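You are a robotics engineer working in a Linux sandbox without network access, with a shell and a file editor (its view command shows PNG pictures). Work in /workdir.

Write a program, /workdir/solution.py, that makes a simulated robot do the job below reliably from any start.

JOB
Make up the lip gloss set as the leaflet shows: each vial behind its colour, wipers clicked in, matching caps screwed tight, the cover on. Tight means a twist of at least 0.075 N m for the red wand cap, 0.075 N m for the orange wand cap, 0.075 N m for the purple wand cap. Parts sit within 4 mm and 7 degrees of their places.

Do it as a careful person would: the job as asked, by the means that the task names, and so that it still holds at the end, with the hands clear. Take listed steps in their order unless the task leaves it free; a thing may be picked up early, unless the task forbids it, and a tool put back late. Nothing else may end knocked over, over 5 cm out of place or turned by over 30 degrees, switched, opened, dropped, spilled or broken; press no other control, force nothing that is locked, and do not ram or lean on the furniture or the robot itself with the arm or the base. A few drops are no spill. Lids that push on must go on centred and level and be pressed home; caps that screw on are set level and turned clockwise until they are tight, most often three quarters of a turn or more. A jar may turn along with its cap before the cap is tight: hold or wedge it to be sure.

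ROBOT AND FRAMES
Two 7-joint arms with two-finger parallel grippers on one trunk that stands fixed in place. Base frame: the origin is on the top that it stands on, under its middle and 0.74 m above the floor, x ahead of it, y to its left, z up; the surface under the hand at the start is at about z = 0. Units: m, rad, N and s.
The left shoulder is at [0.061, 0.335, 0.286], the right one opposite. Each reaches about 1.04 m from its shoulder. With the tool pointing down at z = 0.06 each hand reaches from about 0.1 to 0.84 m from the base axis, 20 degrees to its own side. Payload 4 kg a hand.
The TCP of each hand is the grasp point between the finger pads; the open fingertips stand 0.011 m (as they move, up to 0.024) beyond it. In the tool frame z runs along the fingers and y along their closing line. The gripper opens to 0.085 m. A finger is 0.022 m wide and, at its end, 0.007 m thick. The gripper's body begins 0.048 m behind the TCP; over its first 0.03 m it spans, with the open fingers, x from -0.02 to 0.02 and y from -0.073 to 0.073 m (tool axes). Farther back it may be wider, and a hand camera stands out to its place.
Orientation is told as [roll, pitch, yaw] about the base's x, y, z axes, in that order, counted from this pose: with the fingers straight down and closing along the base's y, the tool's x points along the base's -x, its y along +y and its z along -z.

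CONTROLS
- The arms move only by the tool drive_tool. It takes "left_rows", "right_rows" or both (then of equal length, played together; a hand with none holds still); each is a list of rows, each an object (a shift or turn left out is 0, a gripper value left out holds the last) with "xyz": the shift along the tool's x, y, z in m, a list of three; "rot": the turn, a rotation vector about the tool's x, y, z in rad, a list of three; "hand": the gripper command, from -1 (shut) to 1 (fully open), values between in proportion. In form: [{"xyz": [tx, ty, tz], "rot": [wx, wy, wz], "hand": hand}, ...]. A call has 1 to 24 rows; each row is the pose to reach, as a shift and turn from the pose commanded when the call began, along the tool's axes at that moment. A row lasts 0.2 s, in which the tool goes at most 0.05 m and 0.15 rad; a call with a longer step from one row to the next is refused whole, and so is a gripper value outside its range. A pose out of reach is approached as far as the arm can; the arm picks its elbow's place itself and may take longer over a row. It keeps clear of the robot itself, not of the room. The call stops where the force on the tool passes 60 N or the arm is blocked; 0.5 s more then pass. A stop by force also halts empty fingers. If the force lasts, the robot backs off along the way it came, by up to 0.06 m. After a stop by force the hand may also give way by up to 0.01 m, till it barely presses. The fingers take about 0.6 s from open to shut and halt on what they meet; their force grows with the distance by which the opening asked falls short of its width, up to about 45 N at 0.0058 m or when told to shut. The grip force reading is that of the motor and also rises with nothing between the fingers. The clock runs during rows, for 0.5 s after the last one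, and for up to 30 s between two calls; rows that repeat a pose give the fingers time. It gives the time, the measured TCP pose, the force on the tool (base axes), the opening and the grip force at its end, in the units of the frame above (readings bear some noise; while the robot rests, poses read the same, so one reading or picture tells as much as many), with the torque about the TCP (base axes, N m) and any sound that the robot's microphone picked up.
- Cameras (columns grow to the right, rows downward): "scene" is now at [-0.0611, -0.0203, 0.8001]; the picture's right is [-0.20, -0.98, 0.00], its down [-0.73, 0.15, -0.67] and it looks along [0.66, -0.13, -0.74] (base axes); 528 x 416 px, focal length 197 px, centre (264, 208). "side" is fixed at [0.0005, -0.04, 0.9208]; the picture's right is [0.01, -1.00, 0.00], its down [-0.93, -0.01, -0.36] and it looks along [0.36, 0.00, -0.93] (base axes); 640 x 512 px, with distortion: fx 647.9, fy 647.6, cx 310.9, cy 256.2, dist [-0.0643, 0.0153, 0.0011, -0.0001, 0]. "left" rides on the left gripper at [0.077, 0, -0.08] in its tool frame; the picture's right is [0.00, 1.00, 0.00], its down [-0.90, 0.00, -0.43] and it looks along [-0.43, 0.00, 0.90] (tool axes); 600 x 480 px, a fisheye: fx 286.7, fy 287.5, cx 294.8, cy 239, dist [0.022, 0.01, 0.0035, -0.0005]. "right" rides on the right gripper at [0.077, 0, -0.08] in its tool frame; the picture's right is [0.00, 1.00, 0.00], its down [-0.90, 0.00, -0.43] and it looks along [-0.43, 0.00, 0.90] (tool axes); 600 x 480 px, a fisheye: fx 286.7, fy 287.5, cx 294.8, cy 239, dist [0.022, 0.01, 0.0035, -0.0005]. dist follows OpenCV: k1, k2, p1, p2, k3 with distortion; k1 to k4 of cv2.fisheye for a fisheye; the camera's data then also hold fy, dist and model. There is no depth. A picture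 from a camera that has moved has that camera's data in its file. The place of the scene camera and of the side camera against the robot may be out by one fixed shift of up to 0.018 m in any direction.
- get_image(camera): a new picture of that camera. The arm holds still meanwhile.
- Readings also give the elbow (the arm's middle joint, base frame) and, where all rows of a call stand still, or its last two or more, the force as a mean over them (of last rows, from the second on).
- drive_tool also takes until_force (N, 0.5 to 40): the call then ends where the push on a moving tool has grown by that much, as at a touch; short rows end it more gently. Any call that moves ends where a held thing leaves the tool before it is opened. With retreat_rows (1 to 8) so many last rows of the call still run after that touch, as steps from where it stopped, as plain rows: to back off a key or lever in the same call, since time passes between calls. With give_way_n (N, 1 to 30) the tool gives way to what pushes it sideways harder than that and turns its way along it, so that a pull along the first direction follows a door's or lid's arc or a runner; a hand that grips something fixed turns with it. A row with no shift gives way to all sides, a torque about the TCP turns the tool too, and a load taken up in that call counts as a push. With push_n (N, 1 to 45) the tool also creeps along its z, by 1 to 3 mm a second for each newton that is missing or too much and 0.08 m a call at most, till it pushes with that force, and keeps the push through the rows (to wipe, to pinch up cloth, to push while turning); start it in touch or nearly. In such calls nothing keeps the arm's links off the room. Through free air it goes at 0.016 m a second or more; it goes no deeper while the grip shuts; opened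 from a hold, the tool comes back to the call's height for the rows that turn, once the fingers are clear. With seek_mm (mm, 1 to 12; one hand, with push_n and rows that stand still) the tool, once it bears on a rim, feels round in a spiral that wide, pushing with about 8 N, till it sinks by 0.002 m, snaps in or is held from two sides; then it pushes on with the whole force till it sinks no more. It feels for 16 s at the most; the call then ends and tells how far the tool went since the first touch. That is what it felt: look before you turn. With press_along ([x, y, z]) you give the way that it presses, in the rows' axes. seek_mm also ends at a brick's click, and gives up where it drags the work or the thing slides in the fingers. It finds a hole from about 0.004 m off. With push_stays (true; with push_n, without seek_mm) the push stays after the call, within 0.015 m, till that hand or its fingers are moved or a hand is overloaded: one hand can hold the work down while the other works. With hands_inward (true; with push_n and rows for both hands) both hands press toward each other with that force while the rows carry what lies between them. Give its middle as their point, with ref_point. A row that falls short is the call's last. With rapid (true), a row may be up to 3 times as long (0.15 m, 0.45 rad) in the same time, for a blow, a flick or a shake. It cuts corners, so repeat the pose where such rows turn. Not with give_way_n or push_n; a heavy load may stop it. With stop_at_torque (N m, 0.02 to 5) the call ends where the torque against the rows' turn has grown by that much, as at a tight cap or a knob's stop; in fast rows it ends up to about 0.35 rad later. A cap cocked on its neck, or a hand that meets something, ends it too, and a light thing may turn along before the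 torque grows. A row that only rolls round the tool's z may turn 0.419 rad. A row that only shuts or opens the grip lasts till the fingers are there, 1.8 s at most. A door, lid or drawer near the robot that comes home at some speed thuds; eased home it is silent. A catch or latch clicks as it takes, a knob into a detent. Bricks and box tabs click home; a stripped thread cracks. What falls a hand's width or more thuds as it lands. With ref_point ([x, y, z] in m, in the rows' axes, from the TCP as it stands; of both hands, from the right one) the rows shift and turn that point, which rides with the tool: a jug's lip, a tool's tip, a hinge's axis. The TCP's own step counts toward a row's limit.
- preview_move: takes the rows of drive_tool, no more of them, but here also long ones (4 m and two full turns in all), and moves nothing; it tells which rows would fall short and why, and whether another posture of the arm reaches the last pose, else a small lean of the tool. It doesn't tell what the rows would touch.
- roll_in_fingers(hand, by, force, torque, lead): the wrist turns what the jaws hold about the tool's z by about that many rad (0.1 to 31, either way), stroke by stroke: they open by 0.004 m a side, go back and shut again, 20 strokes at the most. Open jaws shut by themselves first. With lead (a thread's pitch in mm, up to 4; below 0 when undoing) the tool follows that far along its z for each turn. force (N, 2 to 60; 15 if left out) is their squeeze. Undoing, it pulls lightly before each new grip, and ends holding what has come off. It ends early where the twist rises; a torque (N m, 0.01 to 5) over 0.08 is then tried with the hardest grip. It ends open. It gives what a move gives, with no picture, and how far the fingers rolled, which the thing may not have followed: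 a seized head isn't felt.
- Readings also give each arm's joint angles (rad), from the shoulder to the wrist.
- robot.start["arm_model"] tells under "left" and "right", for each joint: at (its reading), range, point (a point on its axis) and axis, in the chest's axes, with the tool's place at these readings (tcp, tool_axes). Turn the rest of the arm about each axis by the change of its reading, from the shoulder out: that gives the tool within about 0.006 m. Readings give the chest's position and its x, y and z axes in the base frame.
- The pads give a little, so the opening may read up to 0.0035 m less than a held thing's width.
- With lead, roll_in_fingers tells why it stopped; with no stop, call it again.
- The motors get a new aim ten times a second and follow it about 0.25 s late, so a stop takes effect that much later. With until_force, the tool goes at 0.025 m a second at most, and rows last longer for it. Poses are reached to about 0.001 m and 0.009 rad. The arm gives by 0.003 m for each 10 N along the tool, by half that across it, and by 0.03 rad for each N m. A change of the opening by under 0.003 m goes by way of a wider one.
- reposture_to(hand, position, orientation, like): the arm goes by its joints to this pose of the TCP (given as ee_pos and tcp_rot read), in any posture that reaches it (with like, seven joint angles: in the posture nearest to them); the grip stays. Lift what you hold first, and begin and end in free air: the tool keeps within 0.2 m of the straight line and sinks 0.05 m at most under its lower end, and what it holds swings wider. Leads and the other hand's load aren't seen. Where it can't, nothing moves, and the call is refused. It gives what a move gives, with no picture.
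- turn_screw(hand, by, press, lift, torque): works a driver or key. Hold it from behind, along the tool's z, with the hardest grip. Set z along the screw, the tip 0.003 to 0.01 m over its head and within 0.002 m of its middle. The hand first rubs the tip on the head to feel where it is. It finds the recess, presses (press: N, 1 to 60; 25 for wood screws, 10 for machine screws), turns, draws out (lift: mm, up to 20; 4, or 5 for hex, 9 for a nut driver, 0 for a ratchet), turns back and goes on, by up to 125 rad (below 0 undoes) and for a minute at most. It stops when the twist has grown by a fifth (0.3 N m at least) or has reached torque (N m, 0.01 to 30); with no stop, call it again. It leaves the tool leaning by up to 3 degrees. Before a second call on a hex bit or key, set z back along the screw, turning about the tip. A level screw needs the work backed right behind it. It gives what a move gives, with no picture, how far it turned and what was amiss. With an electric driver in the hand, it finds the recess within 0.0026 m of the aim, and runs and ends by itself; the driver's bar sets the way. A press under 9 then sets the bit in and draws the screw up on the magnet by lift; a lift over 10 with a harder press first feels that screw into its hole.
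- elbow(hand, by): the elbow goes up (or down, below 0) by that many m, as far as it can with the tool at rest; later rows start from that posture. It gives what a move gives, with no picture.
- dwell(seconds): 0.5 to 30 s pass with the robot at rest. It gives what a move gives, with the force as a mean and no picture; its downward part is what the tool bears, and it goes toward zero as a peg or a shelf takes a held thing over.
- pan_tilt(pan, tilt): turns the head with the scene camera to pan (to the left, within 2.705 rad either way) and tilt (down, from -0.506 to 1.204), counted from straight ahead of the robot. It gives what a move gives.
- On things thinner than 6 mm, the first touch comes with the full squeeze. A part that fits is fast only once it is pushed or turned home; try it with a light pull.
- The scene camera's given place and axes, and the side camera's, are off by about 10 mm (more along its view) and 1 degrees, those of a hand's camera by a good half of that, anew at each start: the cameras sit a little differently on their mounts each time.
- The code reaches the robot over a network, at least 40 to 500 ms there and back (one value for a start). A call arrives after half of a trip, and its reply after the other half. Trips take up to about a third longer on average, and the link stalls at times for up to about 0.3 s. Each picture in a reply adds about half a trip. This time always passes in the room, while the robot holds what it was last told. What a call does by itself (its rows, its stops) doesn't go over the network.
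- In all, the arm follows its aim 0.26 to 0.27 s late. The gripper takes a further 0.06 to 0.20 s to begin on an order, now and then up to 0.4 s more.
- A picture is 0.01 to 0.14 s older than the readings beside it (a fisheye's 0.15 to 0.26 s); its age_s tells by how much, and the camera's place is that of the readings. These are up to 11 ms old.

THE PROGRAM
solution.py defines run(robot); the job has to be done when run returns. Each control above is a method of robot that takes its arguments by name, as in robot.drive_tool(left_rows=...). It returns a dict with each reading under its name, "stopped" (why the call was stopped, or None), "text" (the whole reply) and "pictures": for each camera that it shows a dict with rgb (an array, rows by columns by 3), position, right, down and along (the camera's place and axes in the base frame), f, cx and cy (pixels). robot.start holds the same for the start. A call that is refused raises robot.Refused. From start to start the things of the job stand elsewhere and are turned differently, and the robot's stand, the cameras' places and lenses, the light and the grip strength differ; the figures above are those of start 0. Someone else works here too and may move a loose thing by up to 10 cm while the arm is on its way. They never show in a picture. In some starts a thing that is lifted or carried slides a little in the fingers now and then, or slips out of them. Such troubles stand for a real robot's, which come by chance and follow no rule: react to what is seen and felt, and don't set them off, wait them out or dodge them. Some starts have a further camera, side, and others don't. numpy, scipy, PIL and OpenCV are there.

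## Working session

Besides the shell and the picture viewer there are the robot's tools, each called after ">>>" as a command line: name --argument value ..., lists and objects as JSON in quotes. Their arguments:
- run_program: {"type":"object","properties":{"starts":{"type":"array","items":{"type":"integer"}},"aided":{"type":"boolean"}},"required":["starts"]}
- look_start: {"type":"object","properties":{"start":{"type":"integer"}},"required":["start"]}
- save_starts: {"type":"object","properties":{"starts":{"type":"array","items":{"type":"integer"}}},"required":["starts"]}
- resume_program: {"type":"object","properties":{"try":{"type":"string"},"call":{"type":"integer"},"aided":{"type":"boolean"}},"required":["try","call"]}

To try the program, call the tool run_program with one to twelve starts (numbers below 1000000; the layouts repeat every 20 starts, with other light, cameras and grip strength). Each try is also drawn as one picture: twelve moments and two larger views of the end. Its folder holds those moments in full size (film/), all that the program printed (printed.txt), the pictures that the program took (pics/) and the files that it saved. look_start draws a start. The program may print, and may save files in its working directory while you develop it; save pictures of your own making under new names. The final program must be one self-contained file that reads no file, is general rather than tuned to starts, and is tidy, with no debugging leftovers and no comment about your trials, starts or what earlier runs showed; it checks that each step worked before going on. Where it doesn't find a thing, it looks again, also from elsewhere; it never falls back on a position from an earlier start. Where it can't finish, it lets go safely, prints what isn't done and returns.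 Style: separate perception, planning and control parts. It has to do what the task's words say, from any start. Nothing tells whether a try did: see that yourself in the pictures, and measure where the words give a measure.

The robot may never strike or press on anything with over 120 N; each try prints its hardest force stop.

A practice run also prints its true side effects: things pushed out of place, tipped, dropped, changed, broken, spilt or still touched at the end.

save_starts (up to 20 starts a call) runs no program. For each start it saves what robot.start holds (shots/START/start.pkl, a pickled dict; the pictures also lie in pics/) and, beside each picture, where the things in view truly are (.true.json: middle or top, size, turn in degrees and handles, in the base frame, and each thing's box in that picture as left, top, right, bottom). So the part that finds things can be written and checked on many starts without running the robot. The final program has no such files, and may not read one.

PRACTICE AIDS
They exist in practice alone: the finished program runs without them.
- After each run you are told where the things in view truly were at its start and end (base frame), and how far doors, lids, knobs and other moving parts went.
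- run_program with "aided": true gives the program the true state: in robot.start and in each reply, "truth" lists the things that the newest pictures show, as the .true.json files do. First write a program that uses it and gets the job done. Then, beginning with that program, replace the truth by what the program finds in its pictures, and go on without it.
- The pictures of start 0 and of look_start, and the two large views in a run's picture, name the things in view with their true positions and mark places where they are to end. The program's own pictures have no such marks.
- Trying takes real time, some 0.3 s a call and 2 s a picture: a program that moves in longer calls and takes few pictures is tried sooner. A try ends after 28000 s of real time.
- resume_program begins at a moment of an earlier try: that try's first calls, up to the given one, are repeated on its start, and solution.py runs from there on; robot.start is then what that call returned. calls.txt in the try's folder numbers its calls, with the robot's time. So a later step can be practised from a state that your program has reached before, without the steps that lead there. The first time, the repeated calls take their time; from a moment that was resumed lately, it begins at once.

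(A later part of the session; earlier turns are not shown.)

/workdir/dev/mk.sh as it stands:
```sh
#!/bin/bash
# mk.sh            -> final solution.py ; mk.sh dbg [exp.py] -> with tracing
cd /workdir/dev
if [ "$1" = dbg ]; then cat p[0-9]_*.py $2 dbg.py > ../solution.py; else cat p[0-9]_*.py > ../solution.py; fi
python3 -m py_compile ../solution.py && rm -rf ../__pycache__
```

```bash
cd /workdir/dev; head -c 29000 p4_plan.py
```

```text
# ======================================================================================
# Planning: reach and clearance
# ======================================================================================

UPPER_ARM, FOREARM, HAND_LENGTH = 0.421, 0.3143, 0.3095
WRIST_SPAN = (0.262, 0.715)
JOINT_LIMITS = np.array([2.9, 2.1, 2.9, 2.5, 2.9, 1.95, 2.9])
SWIVELS = (0.0, 0.35, -0.35, 0.7, -0.7)
DETOUR_SPREADS = (1.0, 0.6, 1.0, 0.6, 0.3, 0.6, 2.0)
LINK_RADII = np.array([0.055, 0.055, 0.075, 0.06, 0.055, 0.055, 0.055, 0.055])
HEADROOM = 0.012
SLIDE_ROOM = 0.01
TABLE = Box(np.eye(4), (-1, -1, -1), (1, 1, 0))


def hand_boxes(opening):
    """The whole hand with its wrist and its camera, in the tool frame."""
    camera = Box(np.eye(4), (0.04, -0.025, -0.13), (0.11, 0.025, -0.062))
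    return [*finger_boxes(opening), block(0.045, 0.045, -0.36, -0.078), camera]


def with_slide_room(boxes):
    return [Box(box.pose, box.low - SLIDE_ROOM * UP, box.high) for box in boxes]


class Solid:
    """Boxes stacked into arrays, for quick tests of distance."""

    def __init__(self, boxes):
        self.axes = np.array([box.pose[:3, :3].T for box in boxes])
        self.middles = np.array([apply(box.pose, np.add(box.low, box.high) / 2) for box in boxes])
        self.halves = np.array([np.subtract(box.high, box.low) / 2 for box in boxes])

    def distance(self, points):
        beyond = abs(np.einsum("bij,pbj->pbi", self.axes, points[:, None] - self.middles)) - self.halves
        return length(np.maximum(beyond, 0)).min(1)

    def lowest(self, pose):
        return (apply(pose, self.middles)[:, 2] - (abs(self.axes @ pose[2, :3]) * self.halves).sum(1)).min()

    def gap(self, pose, other):
        """The gap, by separating axes, between this solid at a pose and another; below zero if they overlap."""
        mine, theirs = np.broadcast_arrays((self.axes @ pose[:3, :3].T)[:, None], other.axes)
        crossed = np.cross(mine[:, :, :, None], theirs[:, :, None]).reshape(*mine.shape[:2], 9, 3)
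        axes = np.concatenate([mine, theirs, unit(crossed + 1e-6 * mine[:, :, :1])], 2)
        apart = abs(axes @ (other.middles - apply(pose, self.middles)[:, None])[..., None])
        apart -= abs(axes @ mine.swapaxes(2, 3)) @ self.halves[:, None, :, None]
        apart -= abs(axes @ theirs.swapaxes(2, 3)) @ other.halves[..., None]
        return apart.max((2, 3)).min()

    def stands_free(self, pose, other, margin):
        """Whether this solid, resting at a pose, has so much room on all sides."""
        return all(self.gap(shift(*offset) @ pose, other) > 0 for offset in circle(margin, 0.005, 6))


def roll_bend_roll(pose, sense):
    """A turn as three angles about z, y and z, with the middle one of the given sign."""
    return (np.arctan2(sense * pose[1, 2], sense * pose[0, 2]), sense * tilt(pose),
            np.arctan2(sense * pose[2, 1], -sense * pose[2, 0]))


class Reach:
    """An arm's kinematics."""

    def __init__(self, model, chest):
        self.shoulder = np.add(chest, [*model["point"][0][:2], model["point"][1][2]])
        sign = -np.sign(model["axis"][0][2])
        self.signs = np.array([-sign, 1, sign, 1, sign, 1, sign])
        self.park = tool_pose((0.31, 0.42 * sign, 0.17), -2.0 * sign)

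    def bearing(self, point):
        return np.arctan2(point[1] - self.shoulder[1], point[0] - self.shoulder[0])

    def wrist(self, tool):
        return tool[:3, 3] - HAND_LENGTH * tool[:3, 2] - self.shoulder

    def posture(self, tool, swivel=0.0):
        """The joint angles for a tool pose, with the elbow swivelled from its highest place."""
        wrist = self.wrist(tool)
        bend = np.clip((wrist @ wrist - UPPER_ARM ** 2 - FOREARM ** 2) / (2 * UPPER_ARM * FOREARM), -1, 1)
        elbow = np.arccos(bend)
        lift = np.arctan2(length(wrist[:2]), wrist[2]) - np.arctan2(FOREARM * np.sin(elbow), UPPER_ARM + FOREARM * bend)
        upper = turn(*swivel * unit(wrist)) @ turn(z=np.arctan2(wrist[1], wrist[0])) @ turn(y=lift)
        hand = inverse(upper @ turn(y=elbow)) @ tool @ turn(z=np.pi)
        return self.signs * (*roll_bend_roll(upper, np.copysign(1, -upper[2, 0])), elbow,
                             *roll_bend_roll(hand, np.copysign(1, hand[0, 2])))

    def chain(self, joints):
        """The tool pose, and points along the links that go with LINK_RADII."""
        q = self.signs * joints
        elbow = shift(*self.shoulder) @ turn(z=q[0]) @ turn(y=q[1]) @ shift(z=UPPER_ARM)
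        wrist = elbow @ turn(z=q[2]) @ turn(y=q[3]) @ shift(z=FOREARM)
        tool = wrist @ turn(z=q[4]) @ turn(y=q[5]) @ turn(z=q[6] + np.pi) @ shift(z=HAND_LENGTH)
        return tool, np.r_[np.linspace(self.shoulder, elbow[:3, 3], 6)[3:5], np.linspace(elbow[:3, 3], wrist[:3, 3], 6)]

    def strain(self, tool, joints):
        """How awkward a posture is; infinite where it is out of reach."""
        wrist, twist = self.wrist(tool), abs(joints[6])
        span = length(wrist)
        if not WRIST_SPAN[0] < span < WRIST_SPAN[1] or (abs(joints) > JOINT_LIMITS).any():
            return np.inf
        cramped = ramp(span, 0.278, WRIST_SPAN[0]) + 3 * ramp(wrist[0], 0.02, -0.15)
        return 0.1 * twist + ramp(twist, 2.1, 2.9) + cramped + ramp(span, 0.55, 0.72)


class Space:
    """The free room around one arm with a given hand and load.  It travels above the skyline of the parts."""

    def __init__(self, reach, body, obstacles, skyline):
        self.reach, self.body, self.obstacles, self.skyline = reach, Solid(body), Solid(obstacles), skyline

    def aloft(self, tool):
        """The pose, raised as far as needed to pass over all the parts."""
        return raised(tool, max(0.0, self.skyline + HEADROOM - self.body.lowest(tool)))

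    def link_gap(self, points):
        return (self.obstacles.distance(points) - LINK_RADII).min()

    def posture(self, tool):
        """Joint angles for a pose that keep the links clear, with their strain; or None and infinity."""
        for swivel in SWIVELS:
            joints = self.reach.posture(tool, swivel)
            strain = self.reach.strain(tool, joints)
            if strain == np.inf:
                break
            if self.link_gap(self.reach.chain(joints)[1]) > 0:
                return joints, strain + abs(swivel)
        return None, np.inf

    def cost(self, tool):
        """How hard it is to bring the tool straight down to a pose; infinite where it can't be done."""
        strain = max(self.posture(tool)[1], self.posture(self.aloft(tool))[1])
        gap = self.body.gap(tool, self.obstacles) if strain < np.inf else 0.0
        return strain + 2 * ramp(gap, 0.005, 0) + 0.5 * ramp(gap, 0.015, 0) if gap > 0.0005 else np.inf

    def admits(self, tools, margin):
        """Whether the tool may pass through all of these poses."""
        return all(self.body.gap(tool, self.obstacles) > margin and self.posture(tool)[1] < np.inf for tool in tools)

    def gap(self, joints):
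        tool, points = self.reach.chain(joints)
        return min(self.link_gap(points), self.body.gap(tool, self.obstacles), self.body.lowest(tool) - self.skyline)

    def detours(self, start, end):
        """Lists of postures by way of which a move may succeed, the plainest first."""
        yield []
        halfway = self.aloft(self.reach.chain((start + end) / 2)[0])
        for tool in (*(shift(x, 0, 0.01) @ halfway for x in (0, -0.06, 0.06, -0.12, 0.12)),
                     self.aloft(self.reach.park)):
            joints = self.posture(tool)[0]
            if joints is not None:
                yield from ([np.r_[joints[:6], other[6]]] for other in (joints, start, end))
        chance = np.random.default_rng(0)
        for spread, count in itertools.product(np.linspace(0.03, 0.5, 300), (1, 2)):
            stops = np.linspace(start, end, count + 2)[1:-1] + spread * chance.normal(0, DETOUR_SPREADS, (count, 7))
            if (abs(stops) < JOINT_LIMITS).all():
                yield list(stops)

    def route(self, start, goal, tries=None):
        """Postures that lead by straight lines in the joints to a pose, or None if so many tries find none."""
        end = self.posture(goal)[0]
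        if end is None:
            return None
        least_gap = min(0, self.gap(start), self.gap(end)) - 0.004
        for stops in itertools.islice(self.detours(start, end), tries):
            way = np.concatenate([np.linspace(*leg, 14) for leg in zip([start, *stops], [*stops, end])])
            if all(self.gap(joints) > least_gap for joints in (*stops, *way)):
                return [*stops, end]
        return None


# ======================================================================================
# Planning: grips, seats and viewpoints
# ======================================================================================

@dataclass
class Grip:
    """A way to hold a thing, with so much force.  The middle of the fingertips lies at a height on the
    thing's axis, or shy of it.  The hand leans from that axis, is turned about it (yaw) and is twisted
    about its own axis by so many degrees; it may also be set aside, across the width of its fingers.
    A wall is held off the axis by an offset, and the fingers have to be slid over it."""
    width: float
    force: float
    height: float
    lean: float = 0.0
    shy: float = 0.0
    yaw: float = 0.0
    twist: float = 0.0
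    aside: float = 0.0
    play: float = 0.015
    offset: float = 0.0

    @property
    def opening(self):
        return self.width + self.play

    def tools(self):
        """The tool's poses in the thing's frame, with the camera on either side."""
        lean, yaw, twist = np.radians((self.lean, self.yaw, self.twist))
        tips = turn(z=yaw) @ tool_pose((self.shy, self.offset, self.height), 0, lean) @ turn(z=twist)
        return [tips @ shift(self.aside, 0, -fingertip_reach(self.width)) @ spin for spin in spins(2 if lean else 1)]


GRIPS = {
    "vial": [Grip(0.022, 22, *hold) for hold in ((0.032,), (0.034, 20, -0.003), (0.037, 35, -0.004), (0.046, 45),
                                                 (0.046, 56, -0.002))],
    "wiper": [Grip(0.014, 12, *hold) for hold in ((0.007,), (0.007, 20), (0.0075, 35, 0.0015), (0.009, 35, 0.0015),
                                                  (0.0075, 35, 0.0036), (0.008, 45, 0.0024), (0.009, 56, 0.0005))],
    "cap": [Grip(0.022, 20, *hold) for hold in ((0.008,), (0.009, 20, -0.003), (0.011, 35, -0.003), (0.014, 45),
                                                (0.016, 56, -0.002))],
    "cover": [Grip(0.042, 25, *hold, play=0.018) for hold in ((0.068,), (0.079, 20), (0.086, 35))],
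    "stand": [Grip(0.036, 38, height, lean, shy)
              for height, lean in ((0.015, 0), (0.019, 25), (0.022, 45)) for shy in (0, 0.03)]
    + [Grip(0.061, 38, *hold, yaw=90, play=0.011) for hold in ((0.028, 35, -0.006), (0.0288, 45, -0.0078))],
}

# Grips that serve only to lift a fallen part out of a tight place.
PINCHES = {
    "vial": [Grip(0.022, 22, *hold, play=0.01) for hold in lattice((0.012, 0.03, 0.05), (65, 90, 115), (-0.004, 0.001))]
    + [Grip(VIAL_HEIGHT, 22, VIAL_HEIGHT / 2, 90, -0.004, twist=90, aside=aside, play=0.013)
       for aside in (-0.005, 0, 0.005)],
    "cap": [Grip(0.022, 20, *hold, play=0.01) for hold in lattice((0.006, 0.022), (60, 85, 110), (-0.005, -0.001))],
    "wiper": [Grip(0.0155, 12, 0.009, lean, shy, twist=twist, aside=aside, play=0.01)
              for lean, shy in ((54, 0), (79, -0.002), (104, 0))
              for twist, aside in lattice((0, 45, 90, 135), (-0.006, 0, 0.006))],
    "cover": [Grip(0.042, 25, *hold, play=0.018)
              for hold in ((0.073, 45, 0.04), (0.049, 90, 0.035), (0.025, 135, 0.04), (0.03, 180, 0))]
    + [Grip(COVER_WALL, 40, *hold, yaw=90, offset=end * (COVER_HALF[0] - COVER_WALL / 2)) for end in (1, -1)
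       for hold in ((-0.0014, 110, -0.0122), (0.0034, 122, -0.0102), (0.0087, 135, -0.0082), (0.0155, 148, -0.0067))],
}


@dataclass
class Seat:
    """Where a part ends, in the stand's frame, and three heights above that place: the one where it
    enters, the one where the close fit begins, and the highest at which it may be let go.
    It is set down with the given force."""
    pose: np.ndarray
    entry: float
    catch: float
    rest: float
    force: float = 4.0

    def holds(self, stand, pose):
        offset = inverse(stand @ self.pose) @ pose
        return length(offset[:2, 3]) < 0.003 and -0.003 < offset[2, 3] < self.rest and tilt(offset) < 0.25


OPEN_SEAT = Seat(np.eye(4), 0.004, 0.004, 0.03)


def vial_seat(socket):
    depth = STAND_TOP - SOCKET_FLOOR
    return Seat(shift(socket, 0, SOCKET_FLOOR), depth, depth, 0.004)


def wiper_seat(socket):
    depth = VIAL_HEIGHT - WIPER_SEAT
    return Seat(shift(socket, 0, SOCKET_FLOOR + WIPER_SEAT), depth, depth, 0.009)


def cap_seat(socket):
    depth = WIPER_SEAT + WIPER_HEIGHT - CAP_SEAT
    return Seat(shift(socket, 0, SOCKET_FLOOR + CAP_SEAT), depth + WAND_LENGTH, depth, CAP_RESTING - CAP_SEAT + 0.0025)


def cover_seat():
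    caps_top = SOCKET_FLOOR + CAP_SEAT + CAP_HEIGHT
    return Seat(shift(z=PLINTH_TOP), caps_top - PLINTH_TOP, STAND_TOP - PLINTH_TOP, 0.004, force=10)


def equivalents(model, pose):
    """The poses in which a thing is the same as in this one; for a round thing, two have y level."""
    if model.symmetry > 4:
        pose = shift(*pose[:3, 3]) @ turn(z=fall_line(pose)) @ turn(y=tilt(pose))
    return [pose @ spin for spin in spins(model.symmetry)]


def between_pads(held):
    """A thing's pose in the tool frame once the pads have centred it and squared it to themselves."""
    squared = shift(held[0, 3], 0, held[2, 3]) @ turn(y=np.arctan2(held[0, 2], held[2, 2]))
    return max((squared @ spin for spin in spins(4)), key=lambda pose: pose[:3, 0] @ held[:3, 0])


def all_grips(model):
    return GRIPS[model.kind] + PINCHES.get(model.kind, [])


def points_down(tool):
    return tool[2, 2] < -0.5 and abs(tool[2, 1]) < 0.6


def turning(model, picks, attitude):
    """Those picks with which the hand still points down once the thing is turned to an attitude."""
    poses = equivalents(model, attitude)
    return [pick for pick in picks if any(points_down(pose @ inverse(pick.held)) for pose in poses)]


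@dataclass
class Pick:
    """A way to take up a thing: the tool's pose, and the thing's pose in the tool frame."""
    cost: float
    arm: "Arm"
    grip: Grip
    tool: np.ndarray
    held: np.ndarray


class Planner:
    """Chooses hands, grips and viewpoints.  While one arm works, the other is parked."""

    def __init__(self, scene, arms):
        self.scene, self.arms = scene, arms
        self.spurned = []

    def space(self, arm, opening=None, load=None, ignored=()):
        obstacles = [box for thing in self.scene.known() if thing not in ignored for box in thing.boxes]
        obstacles += [TABLE, *room_boxes(self.scene.leaflet.pose)]
        for other in self.arms:
            if other is not arm:
                points = other.reach.chain(other.reach.posture(other.reach.park))[1]
                obstacles += [block(0.06, 0.06, -0.06, 0.06).moved(shift(*point)) for point in points]
                obstacles += [box.grown(0.015).moved(other.reach.park) for box in hand_boxes(other.opening)]
        if load is None:
            load = with_slide_room(arm.load_boxes)
        skyline = self.scene.skyline([other.load.thing for other in self.arms if other.load])
        return Space(arm.reach, hand_boxes(arm.opening if opening is None else opening) + load, obstacles, skyline)

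    @contextmanager
    def trying(self, tool):
        """Remember a tool pose as one to avoid, unless the enclosed moves succeed."""
        self.spurned.append(tool)
        yield
        self.spurned.pop()

    def distaste(self, tool):
        """A penalty for tool poses like one that has led to a setback; after two they are ruled out."""
        count = sum(length(tool[:3, 3] - other[:3, 3]) < 0.02 and length(rotation_vector(inverse(other) @ tool)) < 0.25
                    for other in self.spurned)
        return 1.5 * count if count < 2 else np.inf

    def easiest(self, space, tools):
        """The cheapest of some tool poses to come down to, with its cost."""
        costs = [space.cost(tool) + self.distaste(tool) + 3 * abs(tool[2, 1]) + 4 * (1 + tool[2, 2])
                 if points_down(tool) else np.inf for tool in tools]
        return min(costs), tools[np.argmin(costs)]

    def placing(self, arm, thing, held, opening, goal):
        """The cost and the tool pose of setting down a thing that is held in a given way."""
        hosts = [other for other in self.scene.seated if length(other.pose[:2, 3] - goal[:2, 3]) < 0.005]
        return self.easiest(self.space(arm, opening, [], [thing, *hosts]),
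                            [pose @ inverse(held) for pose in equivalents(thing.model, goal)])

    def picks(self, thing, pose, grips, favourite=None):
        """The ways in which a hand can take hold of a thing at a pose, the easiest first."""
        picks = []
        for grip, arm in itertools.product(grips, self.arms):
            space = self.space(arm, grip.opening, finger_boxes(grip.width), [thing])
            for grasp in grip.tools():
                cost, tool = self.easiest(space, [same @ grasp for same in equivalents(thing.model, pose)])
                cost += 2.5 * length(arm.reach.wrist(tool)) + 20 * np.hypot(grip.shy, grip.aside) + 0.3 * (arm is not favourite)
                if cost < np.inf:
                    picks.append(Pick(cost + 0.02 * (grip.twist % 90), arm, grip, tool, inverse(grasp)))
        return sorted(picks, key=lambda pick: pick.cost)

    def carrying(self, thing, pick, tool):
        """The cost of lifting a thing over the other parts and carrying it to a tool pose."""
        load = with_slide_room(box.moved(pick.held) for box in thing.model.boxes)
        space = self.space(pick.arm, pick.grip.width, load, [thing])
        start, end = (space.posture(space.aloft(pose))[0] for pose in (pick.tool, tool))
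        if start is None or end is None:
            return np.inf
        return 0.0 if space.route(start, space.aloft(tool), 80) else 5.0

    def easiest_carry(self, thing, picks, goal):
        """Of some ways to take up a thing, the easiest that brings it to a goal (or None), after its cost."""
        least, best = np.inf, None
        for pick in picks:
            if pick.cost < least:
                cost, tool = self.placing(pick.arm, thing, pick.held, pick.grip.opening, goal)
                if pick.cost + cost < least:
                    cost += self.carrying(thing, pick, tool)
                if pick.cost + cost < least:
                    least, best = pick.cost + cost, pick
        return least, best

    def pick(self, thing, goal, favourite):
        return self.easiest_carry(thing, self.picks(thing, thing.pose, GRIPS[thing.model.kind], favourite), goal)[1]

    def staging(self, thing, places, favourite):
        """A way to take up a thing, and the first of some places that it can then be brought to; or None."""
        picks = self.picks(thing, thing.pose, all_grips(thing.model), favourite)
        for place in itertools.islice(places, 12 if picks else 0):
            pick = self.easiest_carry(thing, picks, place)[1]
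            if pick:
                return pick, place
        return None

    def overhead(self, thing, height, opening, arms, twist=0.0):
        """An arm and a pose, straight down with the fingertips at a height on a thing's axis, or None.
        The twist is the turn from the middle of the wrist's range that would suit best."""
        place = (*thing.middle[:2], height + fingertip_reach(opening))
        for arm in arms:
            space = self.space(arm, opening, [], [other for other in self.scene.known()
                                                  if length(other.middle[:2] - place[:2]) < 0.005])
            tools = {extra: tool_pose(place, arm.reach.bearing(place) + np.pi + twist + extra)
                     for extra in np.linspace(-3, 3, 13)}
            cost, extra = min((space.cost(tool) + self.distaste(tool) + 0.3 * abs(extra), extra)
                              for extra, tool in tools.items())
            if cost < np.inf:
                return arm, tools[extra]
        return None

    def viewpoint(self, arm, points, screens, cost, height=0.14):
        """The cost and the tool pose of the cheapest viewpoint that shows some points."""
        space, middle = self.space(arm), np.mean(points, 0)
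        offsets = np.linspace(-0.2, 0.2, 11)
        tools = [arm.pose] if space.body.lowest(arm.pose) > space.skyline else []
        for spin in spins(12):
            above = space.aloft(shift(*middle[:2], height) @ spin @ TOOL_DOWN)
            tools += [shift(*offset) @ above for offset in lattice(offsets, offsets)]
        costs, best = [cost(tool) for tool in tools], (np.inf, None)
        for k in np.argsort(costs):
            if costs[k] >= best[0]:
                break
            total = costs[k] + 0.5 * space.posture(tools[k])[1] + self.distaste(tools[k])
            if total < best[0] and space.body.gap(tools[k], space.obstacles) > 0.01:
                seen = Viewpoint(arm.camera, tools[k], arm.opening, arm.load_boxes).shows(points, screens)
                total += 6 * (1 - seen.mean())
                if total < best[0] and seen.any():
                    best = total, tools[k]
        return best

    def close_view(self, arms, points, screens, views):
        """An arm and a pose that show some points from near by and from another side than the views do."""
        middle = np.mean(points, 0)

        def cost_for(arm):
            here = arm.pose

            def cost(tool):
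                camera = tool @ arm.camera.mount
                sight = middle - camera[:3, 3]
                parallax = min((length(unit(sight) - unit(middle - view.eye)) for view in views), default=1.0)
                effort = 2 * length(tool[:3, 3] - here[:3, 3]) + 0.2 * length(tool[:3, 0] - here[:3, 0])
                return 10 * length(sight) + 2 * (1 - unit(sight) @ camera[:3, 2]) + 3 * ramp(parallax, 0.6, 0) + effort
            return cost

        options = [(*self.viewpoint(arm, points, screens, cost_for(arm)), arm) for arm in arms]
        _, tool, arm = min(options, key=lambda option: option[0])
        return arm, tool

    def calibration_views(self, arm):
        """Poses that show the stand from different sides and heights, with the hand turned in between."""
        stand = self.scene.stand
        points = apply(stand.pose, rectangle(*STAND_HALF, STAND_TOP))
        for twist, aside, height in ((1.6, 0.1, 0.14), (0.8, -0.1, 0.19), (0.0, 0.0, 0.14), (-0.8, 0.1, 0.19),
                                     (-1.6, -0.1, 0.14)):
            yaw = arm.reach.bearing(stand.middle) + np.pi + twist * arm.reach.signs[6]
            ideal = tool_pose((*stand.middle[:2], height), yaw) @ shift(-0.02, aside)
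            tool = self.viewpoint(arm, points, self.scene.screens(stand), height=height, cost=lambda tool: (
                15 * length(tool[:3, 3] - ideal[:3, 3]) + 2 * length(tool[:3, 0] - ideal[:3, 0])))[1]
            if tool is not None:
                yield tool

    def workable(self, stand, most_cost=1.0):
        """Whether both hands can come straight down over all the sockets of a stand at this pose."""
        ignored = [self.scene.stand, *self.scene.seated]
        for arm in self.arms:
            space = self.space(arm, 0.034, [], ignored)
            for socket, height in itertools.product(SOCKETS[::2], (0.11, 0.2)):
                place = apply(stand, (socket, 0, height))
                yaws = arm.reach.bearing(place) + np.pi + np.array([-1, 0, 1])
                if length(place[:2]) < 0.15 or min(space.cost(tool_pose(place, yaw)) for yaw in yaws) > most_cost:
                    return False
        return True

    def free_places(self, thing, attitude, yaws=(0, 30, -30, 60, -60, 90), step=0.02, boards=()):
        """Free poses on the table or on some boards for a thing, given by its pose at the origin; the nearest first."""
        body = Solid(thing.model.boxes)
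        obstacles = self.space(self.arms[0], ignored=[thing, *self.scene.seated]).obstacles
        corners = np.concatenate([box.corners() for box in thing.model.boxes])
        places = lattice(np.arange(0.16, 0.45, step), np.arange(-0.3, 0.43, step), np.radians(yaws))
        for x, y, yaw in sorted(places, key=lambda p: length(p[:2] - thing.last_place[:2]) + 0.03 * abs(p[2])):
            pose = shift(x, y) @ turn(z=yaw) @ attitude
            if any(board.distance(apply(pose, corners) * (1, 1, 0)).max() < 0.001 for board in boards):
                pose = raised(pose, BOARD_TOP)
            if body.stands_free(pose, obstacles, 0.025):
                yield pose

    def open_places(self, thing, attitude):
        boards = [other.boxes[0] for other in self.scene.known() if other.model.kind == "board"]
        return self.free_places(thing, attitude, range(-135, 181, 45), 0.04, boards)

    def resting_places(self, load):
        """Where a load can be left: where it came from, else on the table, upright or sloping down to it."""
        yield load.origin
        model = load.thing.model
        slopes = (0, 90) if model.axis[:, 2].min() == 0 else (90, 50)
        for attitude in (*(turn(y=angle) for angle in np.radians(slopes)), *model.tumbles):
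            yield from itertools.islice(self.open_places(load.thing, model.resting(attitude)), 60)

    def lying_places(self, thing, goal):
        """Free poses on its side from which a part can be brought to a goal in one move."""
        grips = [grip for grip in GRIPS[thing.model.kind] if grip.lean >= 45]
        for place in self.open_places(thing, thing.model.lying):
            if all(self.easiest_carry(thing, self.picks(thing, place @ turn(x=skew), grips), goal)[1]
                   for skew in (-0.2, 0.2)):
                yield place

    def righting_places(self, thing, attitude, following):
        """Free poses in one attitude to which a box can be brought, and from which it can be turned to the
        following attitude; of the nearest few, the easiest first."""
        model, options = thing.model, []
        picks = self.picks(thing, thing.pose, all_grips(model))
        for place in self.open_places(thing, model.resting(attitude)) if turning(model, picks, attitude) else ():
            cost = self.easiest_carry(thing, turning(model, picks, attitude), place)[0]
            if cost < np.inf:
                onward = turning(model, self.picks(thing, place, all_grips(model)), following)
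                options += [(cost + pick.cost, place) for pick in onward[:1]]
            if len(options) == 16:
                break
        return [place for _, place in sorted(options, key=lambda option: option[0])]

    def stopovers(self, thing, goal):
        """Series of places by way of which a part can reach a goal, the shortest way first."""
        if thing.model.tumbles:
            attitudes = (np.eye(4), np.eye(4), *thing.model.tumbles)
            yield from (self.righting_places(thing, *pair) for pair in zip(attitudes[1:], attitudes))
        else:
            yield self.lying_places(thing, goal)

    def exits(self, thing):
        """Level shifts that bring a fallen part into the open without hitting anything, the shortest first."""
        body, obstacles = Solid(thing.model.boxes), self.space(self.arms[0], ignored=[thing]).obstacles
        pose = equivalents(thing.model, thing.pose)[0]
        least_gap = min(0, body.gap(raised(pose, 0.005), obstacles)) - 0.002
        ways = apply(turn(z=fall_line(pose)), circle(1.0, 0, 24))
        for distance in np.arange(0.01, 0.2, 0.01):
            ways = [way for way in ways if body.gap(shift(*distance * way + 0.005 * UP) @ pose, obstacles) > least_gap]
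            for way in ways if distance > 0.025 else ():
                place = shift(*distance * way) @ pose
                if body.stands_free(place, obstacles, 0.02):
                    if not thing.model.tumbles or self.picks(thing, place, all_grips(thing.model)):
                        yield distance * way

    def shove(self, thing):
        """An arm, and the ends of a stroke of its shut fingers that pushes a fallen part into the open; or None."""
        fingers, body = Solid(finger_boxes(0)), Solid(thing.boxes)
        spaces = {arm: self.space(arm, 0.0, [], [thing]) for arm in self.arms}
        middle = apply(thing.pose, thing.model.bare.middle)
        for way in itertools.islice(self.exits(thing), 60):
            for lean, height, spin in itertools.product((0, 0.35, 0.7), (-0.003, 0.004), spins(8)):
                tips = shift(*middle + height * UP) @ spin @ tool_pose((0, 0, 0), np.arctan2(way[1], way[0]), lean)
                start = tips @ shift(z=-fingertip_reach(0))
                while fingers.gap(start, bod
```

```bash
cd /workdir/dev; tail -c +29001 p4_plan.py; cat p6_job.py
```

```text
y) < 0.003:
                    start = shift(*-0.002 * unit(way)) @ start
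                end = shift(*way + 0.003 * unit(way)) @ start
                for arm, space in spaces.items():
                    clear = space.admits(np.linspace(start, end, 9), 0.001) and space.cost(start) < np.inf
                    if clear and not self.distaste(start):
                        return arm, start, end
        return None


# ======================================================================================
# The job
# ======================================================================================

ATTEMPTS = 8
SWEEP = ((0.33, 0.36, 3.1), (0.30, 0.20, 2.9), (0.27, 0.04, 2.6), (0.25, 0.04, 1.6), (0.31, 0.20, 1.6))
SEARCH_SPOTS = lattice(np.arange(0.10, 0.63, 0.13), np.arange(-0.52, 0.66, 0.13), [0.02])
HOVER = 0.014
LIFT = 0.02
PRESS_OPENING = 0.004
SCREW_OPENING = 0.032


class Worker:
    """Moves the arms about, looks at things, takes them up and sets them down."""

    def __init__(self, robot):
        self.link = Link(robot)
        self.arms = [Arm(self.link, side) for side in SIDES]
        self.scene = Scene()
        self.planner = Planner(self.scene, self.arms)
        self.active = self.arms[0]

    def unfold(self):
        """Draw the hands back and down, out from under the shelf, and park them."""
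        for arm in self.arms:
            x, y = arm.pose[:2, 3]
            arm.reposture(arm.joints, frame((min(x, 0.30), y, 0.18), arm.pose[:3, :3]))
            arm.reposture(arm.reach.posture(arm.reach.park))

    def move(self, arm, goal):
        """Rise above the parts and cross over to above a pose."""
        space = self.planner.space(arm)
        if not arm.is_at(space.aloft(arm.pose)):
            arm.glide(space.aloft(arm.aim))
        if not arm.is_at(space.aloft(goal)):
            route = space.route(arm.joints, space.aloft(goal))
            if route is None:
                raise Setback(f"the {arm.side} arm has no clear way")
            for joints in route:
                arm.swing(joints)

    def travel(self, arm, goal):
        if arm is not self.active:
            self.move(self.active, self.active.reach.park)
            self.active = arm
        with self.planner.trying(goal):
            self.move(arm, goal)

    def free_arms(self):
        """The arms that may be sent to look, the active one first."""
        return [self.active] + [arm for arm in self.arms if arm is not self.active and not self.active.load]

    def look_at(self, points, screens, views, arms):
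        arm, tool = self.planner.close_view(arms, points, screens, views)
        if tool is None:
            return []
        self.travel(arm, tool)
        return [arm.look()]

    def sweep(self, arm):
        """Pictures of an arm's half of the table."""
        views, side = [], np.sign(arm.reach.shoulder[1])
        for tool in [arm.reach.park] + [tool_pose((x, side * y, 0.18), side * yaw) for x, y, yaw in SWEEP]:
            self.travel(arm, tool)
            views.append(arm.look())
        return views

    def calibrate(self, arm):
        """Learn a hand camera's mount, and the stand's pose, from pictures of the stand."""
        stand, fits = self.scene.stand, []
        for tool in self.planner.calibration_views(arm):
            self.travel(arm, tool)
            fits.append(sight_stand(stand.model, arm.look(), stand.middle))
        sound = [fit for fit in fits if fit.support > stand.model.least_support]
        pose = calibrate_mount(arm.camera, stand.model.standing, sound) if len(sound) >= 4 else None
        if pose is None:
            if sound:
                self.scene.put(stand, on_table(sound[-1].pose))
            raise Setback(f"the {arm.side} camera's pictures of the stand disagree")
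        self.scene.put(stand, pose, [fit.edges[0].view for fit in sound])
        return list(stand.views)

    def sightings(self, thing):
        """Search the table for a lost thing, outward from where it was last known to be.
        Pauses at each sighting; if the search is taken up again, that one was false."""
        views, decoys, spots, centre = [], [], list(SEARCH_SPOTS), thing.last_place
        while spots:
            here = self.active.pose[:3, 3]
            spot = spots.pop(np.argmin([length(s - centre) + 0.4 * length(s - here) for s in spots]))
            near = [view for view in views if length(view.eye - spot) < 0.27 and view.shows([spot])[0]]
            if len(near) < 3:
                views = nearest_views(views, spot, count=12) + self.look_at([spot], (), near, self.free_arms())
                if len(views) > 1 and self.scene.locate(thing, nearest_views(views, spot, count=5), decoys=decoys):
                    decoys += [box.grown(0.005) for box in thing.boxes]
                    yield
        raise Setback(f"the {thing.name} is nowhere to be seen")

    def inspect(self, thing):
        """Measure a thing's pose from close by, and catch up with changes around it."""
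        sightings = self.sightings(thing)
        for _ in range(6):
            if thing.pose is None:
                next(sightings)
            expected, views = thing.middle, []
            for k in range(2 if tilt(thing.pose) < 0.1 else 3):
                views += self.look_at(thing.landmarks, self.scene.screens(thing), views, self.free_arms()[:1 if k else 2])
            if not self.scene.track(thing, views):
                self.scene.lose(thing)
            elif length(thing.middle - expected) < 0.03:
                return
        raise Setback(f"the {thing.name} could not be measured")

    def take(self, thing, pick):
        arm, planned = pick.arm, thing.pose
        back = shift(z=-0.04 if pick.grip.offset else 0)
        self.travel(arm, pick.tool @ back)
        with self.planner.trying(pick.tool):
            arm.set_opening(pick.grip.opening)
            depth = thing.top - Solid(finger_boxes(arm.opening)).lowest(pick.tool @ back)
            arm.descend(raised(pick.tool @ back, depth + HOVER))
        if not self.scene.confirm(thing, arm.look()):
            raise Setback(f"the {thing.name} is no longer where it was")
        if thing.model.symmetry == 2:
            tool = thing.pose @ inverse(planned) @ pick.tool
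        else:
            tool = shift(*thing.middle - apply(planned, thing.model.standing.middle)) @ pick.tool
        with self.planner.trying(pick.tool):
            for pose in (tool @ back, tool) if pick.grip.offset else (tool,):
                arm.descend(pose)
                arm.settle(pose, tolerance=0.0007)
            arm.grasp(thing, pick.grip)
        self.scene.lose(thing)
        arm.glide(raised(arm.aim, LIFT), 0.006)

    def placing(self, arm, goals):
        """The tool pose that brings the load to the first of some goals that it can be brought to."""
        load = arm.load
        for goal in goals:
            cost, tool = self.planner.placing(arm, load.thing, load.pose, load.grip.opening, goal)
            if cost < np.inf:
                return tool
        raise Setback(f"the {arm.side} hand can't bring the {load.thing.name} to its place")

    def measure_load(self, arm, view):
        load = arm.load
        fit = refine_held(load.thing.model, view.tool @ load.pose, view.unloaded(), self.scene.screens(load.thing),
                          load.overlap)
        if fit.support > 0.4:
            load.pose = inverse(view.tool) @ fit.pose

    def lower(self, arm, goal, seat):
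        """Lower the load to a pose, lining it up anew just before it enters and before the close fit begins.
        Where it lands on a rim, feel for the way in.  Returns whether it has come to rest at the pose."""
        tool, foot = goal @ inverse(arm.load.pose), arm.load.pose[:3, 3]
        stages = sorted({seat.entry, seat.catch}, reverse=True)
        for height in stages:
            if arm.feel(raised(tool, height + 0.004), step=0.004):
                break
            arm.settle(raised(tool, height + 0.004), foot)
        else:
            if not arm.feel(raised(tool, -0.011), seat.force):
                return False
        for _ in stages:
            if arm.pose[2, 3] > tool[2, 3] + seat.rest:
                arm.grope()
        return arm.pose[2, 3] < tool[2, 3] + seat.rest

    def let_go(self, arm, pose):
        arm.load.thing.last_axis = pose[:3, 0]
        self.scene.put(arm.load.thing, pose)
        arm.release()

    def set_down(self, arm, goals):
        """Carry the load to one of some poses away from the stand, low if the way is clear, and leave it there."""
        tool = self.placing(arm, goals)
        above = raised(tool, LIFT)
        if above[:3, 0] @ arm.aim[:3, 0] > 0.4 and self.planner.space(arm).admits(paced(arm.aim, above, 0.01), 0.005):
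            with self.planner.trying(tool):
                arm.glide(above, 0.01)
        else:
            self.travel(arm, tool)
        self.lower(arm, tool @ arm.load.pose, OPEN_SEAT)
        self.let_go(arm, tool @ arm.load.pose)

    def hover(self, arm, seat):
        """Hold the load just over a seat, having seen that the stand is still there.
        Returns the load's pose in the seat, turned as it is held."""
        stand = self.scene.stand
        for _ in range(3):
            tool = self.placing(arm, [raised(stand.pose @ seat.pose, seat.rest)])
            self.travel(arm, tool)
            if not arm.feel(raised(tool, seat.entry + arm.load.overlap + 0.006 - seat.rest), step=0.005):
                view = arm.look()
                self.measure_load(arm, view)
                if self.scene.confirm(stand, view.unloaded() if arm.load.thing is self.scene.cover else view):
                    held = arm.pose @ arm.load.pose
                    return max(equivalents(arm.load.thing.model, stand.pose @ seat.pose),
                               key=lambda pose: pose[:3, 0] @ held[:3, 0])
            self.inspect(stand)
        raise Setback("the stand is not where it was")

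    def insert(self, arm, seat):
        for _ in range(2):
            goal = self.hover(arm, seat)
            if self.lower(arm, goal, seat):
                self.let_go(arm, raised(goal, (arm.pose @ arm.load.pose)[2, 3] - goal[2, 3]))
                return
        raise Setback(f"the {arm.load.thing.name} does not go in")

    def put_back(self):
        if self.active.load:
            self.set_down(self.active, self.planner.resting_places(self.active.load))

    def relocate(self, thing, places):
        """Move a thing to the first of some places that a hand can bring it to.  Returns whether there was one."""
        plan = self.planner.staging(thing, places, self.active)
        if plan:
            pick, place = plan
            self.take(thing, pick)
            self.set_down(pick.arm, [place])
        return plan is not None

    def shove(self, thing):
        """Push a fallen part into the open.  Returns whether there was a way to do so."""
        plan = self.planner.shove(thing) if tilt(thing.pose) > FALLEN else None
        if plan:
            arm, start, end = plan
            self.travel(arm, start)
            with self.planner.trying(start):
                arm.set_opening(0.0)
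                arm.descend(start)
                arm.descend(end)
            self.scene.put(thing, shift(*end[:3, 3] - start[:3, 3]) @ thing.pose)
        return plan is not None

    def rearrange(self, thing):
        """Move the stand or the cover to the nearest free place that suits it.  Returns whether there was one."""
        self.inspect(thing)
        places = self.planner.free_places(thing, turn(z=heading(thing.pose)))
        moved = self.relocate(thing, filter(self.planner.workable, places) if thing is self.scene.stand else places)
        if moved:
            self.inspect(thing)
        return moved

    def make_room(self, part):
        """Move the cover or the stand away from a part that it crowds.  Returns whether one was moved."""
        crowding = [thing for thing in (self.scene.cover, self.scene.stand)
                    if thing is not part and thing.pose is not None
                    and Solid(thing.model.boxes).gap(thing.pose, Solid(part.boxes)) < 0.02]
        return any(map(self.rearrange, crowding))

    def find_stand(self):
        if self.scene.stand.pose is None:
            self.inspect(self.scene.stand)
        return self.scene.stand

    def make_stand_workable(self):
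        """Move the stand if the hands can't work on it.  Returns whether it was moved."""
        stand = self.find_stand()
        return not self.planner.workable(stand.pose, most_cost=3.0) and self.rearrange(stand)

    def fetch(self, part, seat):
        """Take up a part so that it can be brought to a seat, if need be after turning it over or freeing it.
        Returns the arm that holds it."""
        for _ in range(6):
            goal = raised(self.scene.stand.pose @ seat.pose, seat.rest)
            pick = self.planner.pick(part, goal, self.active)
            if pick:
                self.take(part, pick)
                return pick.arm
            stopovers = (self.relocate(part, places) for places in self.planner.stopovers(part, goal))
            if not (self.make_stand_workable() or any(stopovers) or self.shove(part) or self.make_room(part)):
                break
            self.inspect(part)
        raise Setback(f"no hand can take hold of the {part.name}")

    def reach_onto(self, thing, height, opening, arms, twist=0.0):
        """Bring an empty hand straight over a seated thing.  Returns the arm and the tool pose at
        which the fingertips are at the given height."""
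        choice = self.planner.overhead(thing, height, opening, arms, twist)
        if choice is None:
            self.make_stand_workable()
            raise Setback(f"no hand can come down on the {thing.name}")
        arm, tool = choice
        self.travel(arm, tool)
        arm.set_opening(opening)
        arm.descend(raised(tool, 0.025))
        if not self.scene.confirm(self.scene.stand, arm.look()):
            raise Setback("the stand is no longer where it was")
        return arm, tool


class Job(Worker):
    """The steps of the job.  Each looks first, does what is still to do, and checks the result."""

    def __init__(self, robot):
        super().__init__(robot)
        self.views = []
        self.sockets = {}

    def steps(self):
        yield "unfold the arms", self.unfold
        yield "survey the table", self.survey
        for arm in self.arms[::-1]:
            yield f"calibrate the {arm.side} camera", lambda arm=arm: self.views.extend(self.calibrate(arm))
        yield "find the parts", lambda: self.scene.locate_all(self.views)
        yield "bring the stand within reach", self.prepare_stand
        yield "read the stand's labels", self.read_stand
        for step, words in ((self.fit_vial, "stand the {} vial behind its colour"),
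                            (self.fit_wiper, "click a wiper into the {} vial"), (self.fit_cap, "screw the {} cap tight")):
            for colour in COLOURS:
                yield words.format(colour), partial(step, colour)
        yield "put the cover on", self.fit_cover

    def attempt(self, step):
        for remaining in reversed(range(ATTEMPTS)):
            try:
                self.put_back()
                return step()
            except Setback as setback:
                if not remaining:
                    raise
                print(f"Trying again: {setback}")

    def survey(self):
        """Get a first idea of where the leaflet and the stand are."""
        scene = self.scene
        self.views = [view for arm in self.arms for view in self.sweep(arm)]
        scene.leaflet.pose = sight_leaflet(scene.leaflet.model, self.views)
        fit = max((sight_stand(scene.stand.model, view) for view in self.views), key=lambda fit: fit.support)
        if fit.support < scene.stand.model.least_support:
            raise Setback("the stand is nowhere to be seen")
        scene.put(scene.stand, on_table(fit.pose))

    def prepare_stand(self):
        """Bring the stand within reach.  If it has moved, calibrate anew where the cameras see it better."""
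        self.make_stand_workable()
        if not any(view in self.views for view in self.scene.stand.views):
            for arm in self.arms[::-1]:
                self.calibrate(arm)
        self.views.clear()

    def read_stand(self):
        """Tell the stand's front from its back, and note which socket lies behind which colour."""
        stand = self.find_stand()
        views, screens = list(stand.views), self.scene.screens(stand)
        for spin in 2 * spins(2):
            for _ in range(2):
                clarity, colours = read_labels(stand.pose, views, screens)
                if clarity > 0.12:
                    self.sockets = dict(zip(colours, SOCKETS))
                    return
                stand.turn_round()
            labels = apply(stand.pose @ spin, lattice(SOCKETS, [-STAND_HALF[1] - 0.001], [LABEL_LEVEL]))
            eaves = block(*np.add(STAND_HALF, 0.005), STAND_TOP, STAND_TOP + 0.001).moved(stand.pose)
            views += self.look_at(labels, [eaves, *screens], views[-1:], self.free_arms())
        self.inspect(stand)
        raise Setback("the stand's labels can't be read")

    def install(self, part, seat):
        """Bring a part to its seat, unless it is seen there already."""
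        stand = self.find_stand()
        self.inspect(part)
        if not seat.holds(stand.pose, part.pose):
            self.insert(self.fetch(part, seat), seat)
            self.inspect(part)
        if not seat.holds(stand.pose, part.pose):
            raise Setback(f"the {part.name} is not in its place")
        self.scene.seat(part)

    def fit_vial(self, colour):
        self.install(self.scene.vials[colour], vial_seat(self.sockets[colour]))

    def fit_wiper(self, colour):
        wiper, seat, snaps = self.scene.wipers[colour], wiper_seat(self.sockets[colour]), self.link.snaps
        self.install(wiper, seat)
        arm, tool = self.reach_onto(wiper, seat.pose[2, 3] + WIPER_HEIGHT, PRESS_OPENING, self.free_arms())
        for force in (8, 16, 24):
            arm.feel(raised(tool, -0.012), force)
            home = abs(arm.pose[2, 3] - tool[2, 3]) < 0.0013
            if home and self.link.snaps > snaps:
                break
        arm.set_opening(SCREW_OPENING)
        if not home:
            raise Setback(f"the {colour} vial's wiper has not clicked in")
        wiper.pose = shift(*wiper.pose[:2, 3], seat.pose[2, 3])
        self.scene.seat(wiper)

    def fit_cap(self, colour):
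        cap, seat = self.scene.caps[colour], cap_seat(self.sockets[colour])
        self.install(cap, seat)
        arm, tool = self.reach_onto(cap, seat.pose[2, 3] + 0.019, SCREW_OPENING, self.arms[::-1], twist=1.0)
        arm.descend(tool)
        arm.settle(tool, tolerance=0.0007)
        turned = arm.spin(16.0)
        askew = cap.pose[2, 3] - turned / (2 * np.pi) * THREAD_PITCH > seat.pose[2, 3] + 0.002
        if askew:
            arm.spin(-turned - 2.0)
        tight = not askew and arm.tighten(2 * CAP_RADIUS)
        arm.set_opening(SCREW_OPENING)
        self.inspect(cap)
        if not tight or cap.pose[2, 3] > seat.pose[2, 3] + 0.0022:
            raise Setback(f"the {colour} cap is not screwed down tight")
        self.scene.seat(cap)

    def fit_cover(self):
        self.install(self.scene.cover, cover_seat())

    def withdraw(self):
        """Put back what is held and park the hand; failing that, set it down on the spot and rise."""
        try:
            self.attempt(lambda: self.move(self.active, self.active.reach.park))
        except Setback:
            with suppress(Setback):
                if self.active.load:
                    self.active.feel(raised(self.active.aim, -self.active.aim[2, 3]), step=0.004)
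                    self.active.release()
                self.active.glide(self.planner.space(self.active).aloft(self.active.aim))


def run(robot):
    job = Job(robot)
    steps = list(job.steps())
    try:
        while steps:
            job.attempt(steps[0][1])
            steps.pop(0)
        print("The set is made up.")
    except Setback as setback:
        print(f"Stopped, as {setback}.  Still to do: {'; '.join(words for words, _ in steps)}.")
    finally:
        job.withdraw()
```

```bash
cd /workdir/dev; ./mk.sh; awk 'length>120{print FILENAME":"FNR": "length": "$0}' p[0-9]_*.py; python3 -m pyflakes ../solution.py 2>&1 | head; python3 - <<'E'
import ast,re,collections
src=open('/workdir/solution.py').read()
t=ast.parse(src)
names=collections.Counter(re.findall(r'[A-Za-z_][A-Za-z_0-9]*',src))
for n in ast.walk(t):
    if isinstance(n,(ast.FunctionDef,ast.ClassDef)) and names[n.name]<2: print('unused def',n.name)
    if isinstance(n,ast.Name) and isinstance(n.ctx,ast.Store) and names[n.id]<2: print('unused name',n.id,n.lineno)
for f in ast.walk(t):
    if isinstance(f,ast.FunctionDef):
        used={n.id for n in ast.walk(f) if isinstance(n,ast.Name) and isinstance(n.ctx,ast.Load)}
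        for a in f.args.args:
            if a.arg not in used and a.arg!='self': print('unused arg',f.name,a.arg)
        for n in ast.walk(f):
            if isinstance(n,ast.Name) and isinstance(n.ctx,ast.Store) and n.id not in used and n.id!='_': print('unused local',f.name,n.id)
E
cat sm.sh trf.sh tq.sh; cat t8.py | head -60; ls ../runs 2>/dev/null | tail -3; ls ..; df -h /workdir | tail -1
```

```text
p2_find.py:161: 121:         doubt = 2 * ramp(abs(change[2, 3]), 0, 0.007) + 1.6 * ramp(tilt(change) + 20 * length(change[:2, 3]), 0.01, 0.02)
p2_find.py:165: 124:         return max((fit_shape(shape, pose, [view], np.array(allowed), screens, reach, axes) for pose in guesses), key=merit)
p2_find.py:206: 122:     return sum(hazy) > max(130, 0.6 * len(hazy)) and not badge_shows(model, pose @ shift(z=-COVER_HEIGHT), views, screens)
p2_find.py:210: 121:     """Whether a fit has the right paint and can rest there.  Unless it is where expected, two views must bear it out."""
p2_find.py:260: 121:              for degrees in model.tilts for spin in spins(1 if degrees == 180 else 8 if len(model.patches) == 1 else 48)]
p2_find.py:333: 122:     fits = [fit_shape(model.unmarked, place @ resting, nearest_views(views, place[:3, 3], screens), TUMBLING, screens, 24)
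p4_plan.py:361: 128:                 cost += 2.5 * length(arm.reach.wrist(tool)) + 20 * np.hypot(grip.shy, grip.aside) + 0.3 * (arm is not favourite)
p6_job.py:107: 122:                 views += self.look_at(thing.landmarks, self.scene.screens(thing), views, self.free_arms()[:1 if k else 2])
p6_job.py:311: 122:                             (self.fit_wiper, "click a wiper into the {} vial"), (self.fit_cap, "screw the {} cap tight")):
python3.13: No module named pyflakes
#!/bin/bash
# sm.sh run -> short summary of each try
for d in /workdir/runs/$(printf %03d $1)_start*; do echo "== ${d##*_} calls $(wc -l < $d/calls.txt) t=$(tail -1 $d/calls.txt | cut -d' ' -f2) gropes $(grep -c grope $d/trace.txt 2>/dev/null) $(grep END $d/trace.txt 2>/dev/null)"; cut -c1-200 $d/printed.txt | uniq -c | tail -${2:-8}; done
#!/bin/bash
sed -E 's/ q \[[^]]*\]//; s/ +/ /g; s/\[ /[/g; s/, /,/g; s/; the commanded pose now.*//' /workdir/runs/$(printf %03d $1)_start$2/trace.txt
#!/bin/bash
# tq.sh run start 'regex' before after -> condensed trace around a match
./trf.sh $1 $2 | grep -vE "look_at>|settle|>twist|move>glide|set_opening.*w [3-9].* 0\.[0-9] \|" | sed -E "s/\{'until_force': [0-9.]+\}//; s/\{'(push_n|by)[^}]*\}//; s/ \((left|right) hand\): the force on the tool.*//; s/ t=[0-9]+ [a-z_]+>/ /; s/the (left|right) tool went since the first touch/went/" | grep -m1 -B${4:-10} -A${5:-3} -E "$3" | cut -c1-${6:-210}
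# offline planner test on the true scenes
from dv import *
class Rob:
    class Refused(Exception): pass
    def __init__(s,st): s.start=st; s.r=dict(st); s.t=0; s.n=0
    def rep(s): return {**{k:v for k,v in s.r.items() if k!='pictures'},'stopped':None,'text':''}
    def reposture_to(s,hand,position,orientation,like):
        s.t+=abs(np.array(like)-s.r[hand+'_joint angles']).max()/.35+1.5; s.n+=1
        s.r.update({hand+'_ee_pos':position,hand+'_tcp_rot':orientation,hand+'_joint angles':like}); return s.rep()
def setup(s):
    rob=Rob(start(s)); J=Job(rob); J.unfold(); return rob,J
def fill(J,s):
    sc=J.scene; TT=truth(s); T={t['name']:t for t in TT}
    lf=T['gloss set leaflet']; L=shift(*lf['centre'][:2])@turn(z=np.radians(lf['yaw']+90))@shift(-.0965)
    sc.leaflet.pose=L; sc.stand.pose=tpose(T['gloss stand'])
    for c in COLOURS:
        if c+' gloss vial' in T: sc.put(sc.vials[c],tpose(T[c+' gloss vial']))
        if c+' wand cap' in T: sc.put(sc.caps[c],raised(tpose(T[c+' wand cap']),.05))
    for c,t in zip(COLOURS,[t for t in TT if 'wiper' in t['name']]): sc.put(sc.wipers[c],tpose(t))
    sc.cover.pose=tpose(T['clear cover']); sc.vial_board.pose=on_table(tpose(T['vial board']))@turn(z=np.pi); sc.wand_board.pose=on_table(tpose(T['wand board']))
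if __name__=='__main__':
  for s in map(int,sys.argv[1:]):
    rob,J=setup(s); P=J.planner; sc=J.scene; t0=time.time(); out=[]
    try:
        for a in J.arms:
            side=np.sign(a.reach.shoulder[1])
            for x,y,yaw in SWEEP: J.travel(a,tool_pose((x,side*y,.18),side*yaw))
        out.append('sweep %d moves %.0fs'%(rob.n,rob.t)); fill(J,s)
        for a in J.arms[::-1]:
            for t in P.calibration_views(a): J.travel(a,t)
        out.append('cal %d %.0fs cpu %.0f'%(rob.n,rob.t,time.time()-t0))
        if not P.workable(sc.stand.pose,3.):
            t0=time.time()
            for k,pl in enumerate(itertools.islice(filter(P.workable,P.free_places(sc.stand,turn(z=heading(sc.stand.pose)))),12)):
                pk=P.pick(sc.stand,pl,J.active)
                if pk: break
            out.append('\n   RELOC %d %s -> %s %s cpu %.0f\n'%(k,ps(sc.stand.pose),ps(pl),pk and (pk.arm.side,pk.grip,round(pk.cost,1)),time.time()-t0)); sc.stand.pose=pl
        t0=time.time()
        for th,seat in [(d[c],f(x)) for d,f in((sc.vials,vial_seat),(sc.wipers,wiper_seat),(sc.caps,cap_seat)) for c,x in zip(COLOURS,SOCKETS)]+[(sc.cover,cover_seat())]:
            if th.pose is not None:
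                vs=[]
                for k in range(2):
                    a,t=P.close_view(J.free_arms()[:1 if k else 2],th.landmarks,sc.screens(th),vs); J.travel(a,t); vs.append(Viewpoint(a.camera,t,a.opening))
                pk=P.pick(th,raised(sc.stand.pose@seat.pose,seat.rest),J.active)
                out.append(th.model.kind[:2]+':'+a.side[0]+'%.0f'%(100*max(length(v.eye-th.middle) for v in vs))+(pk.arm.side[0].upper()+'%d/%.1f'%(pk.grip.lean,pk.cost) if pk else 'NONE'))
                if pk: J.travel(pk.arm,pk.tool)
            th.pose=sc.stand.pose@seat.pose; sc.seat(th)
            if th.model.kind=='cap' and not P.overhead(th,.092,.032,J.arms[1:],1.): out.append('NOSCREW')
        out.append('cpu %.0f'%(time.time()-t0))
    except Setback as e: out.append('SETBACK %s'%e)
    print(s,*out,flush=True)
023_start2
023_start8
023_start9
dev
pics
runs
shots
solution.py
start0
view
/dev/vda        252G  7.8G   74G  10% /
```

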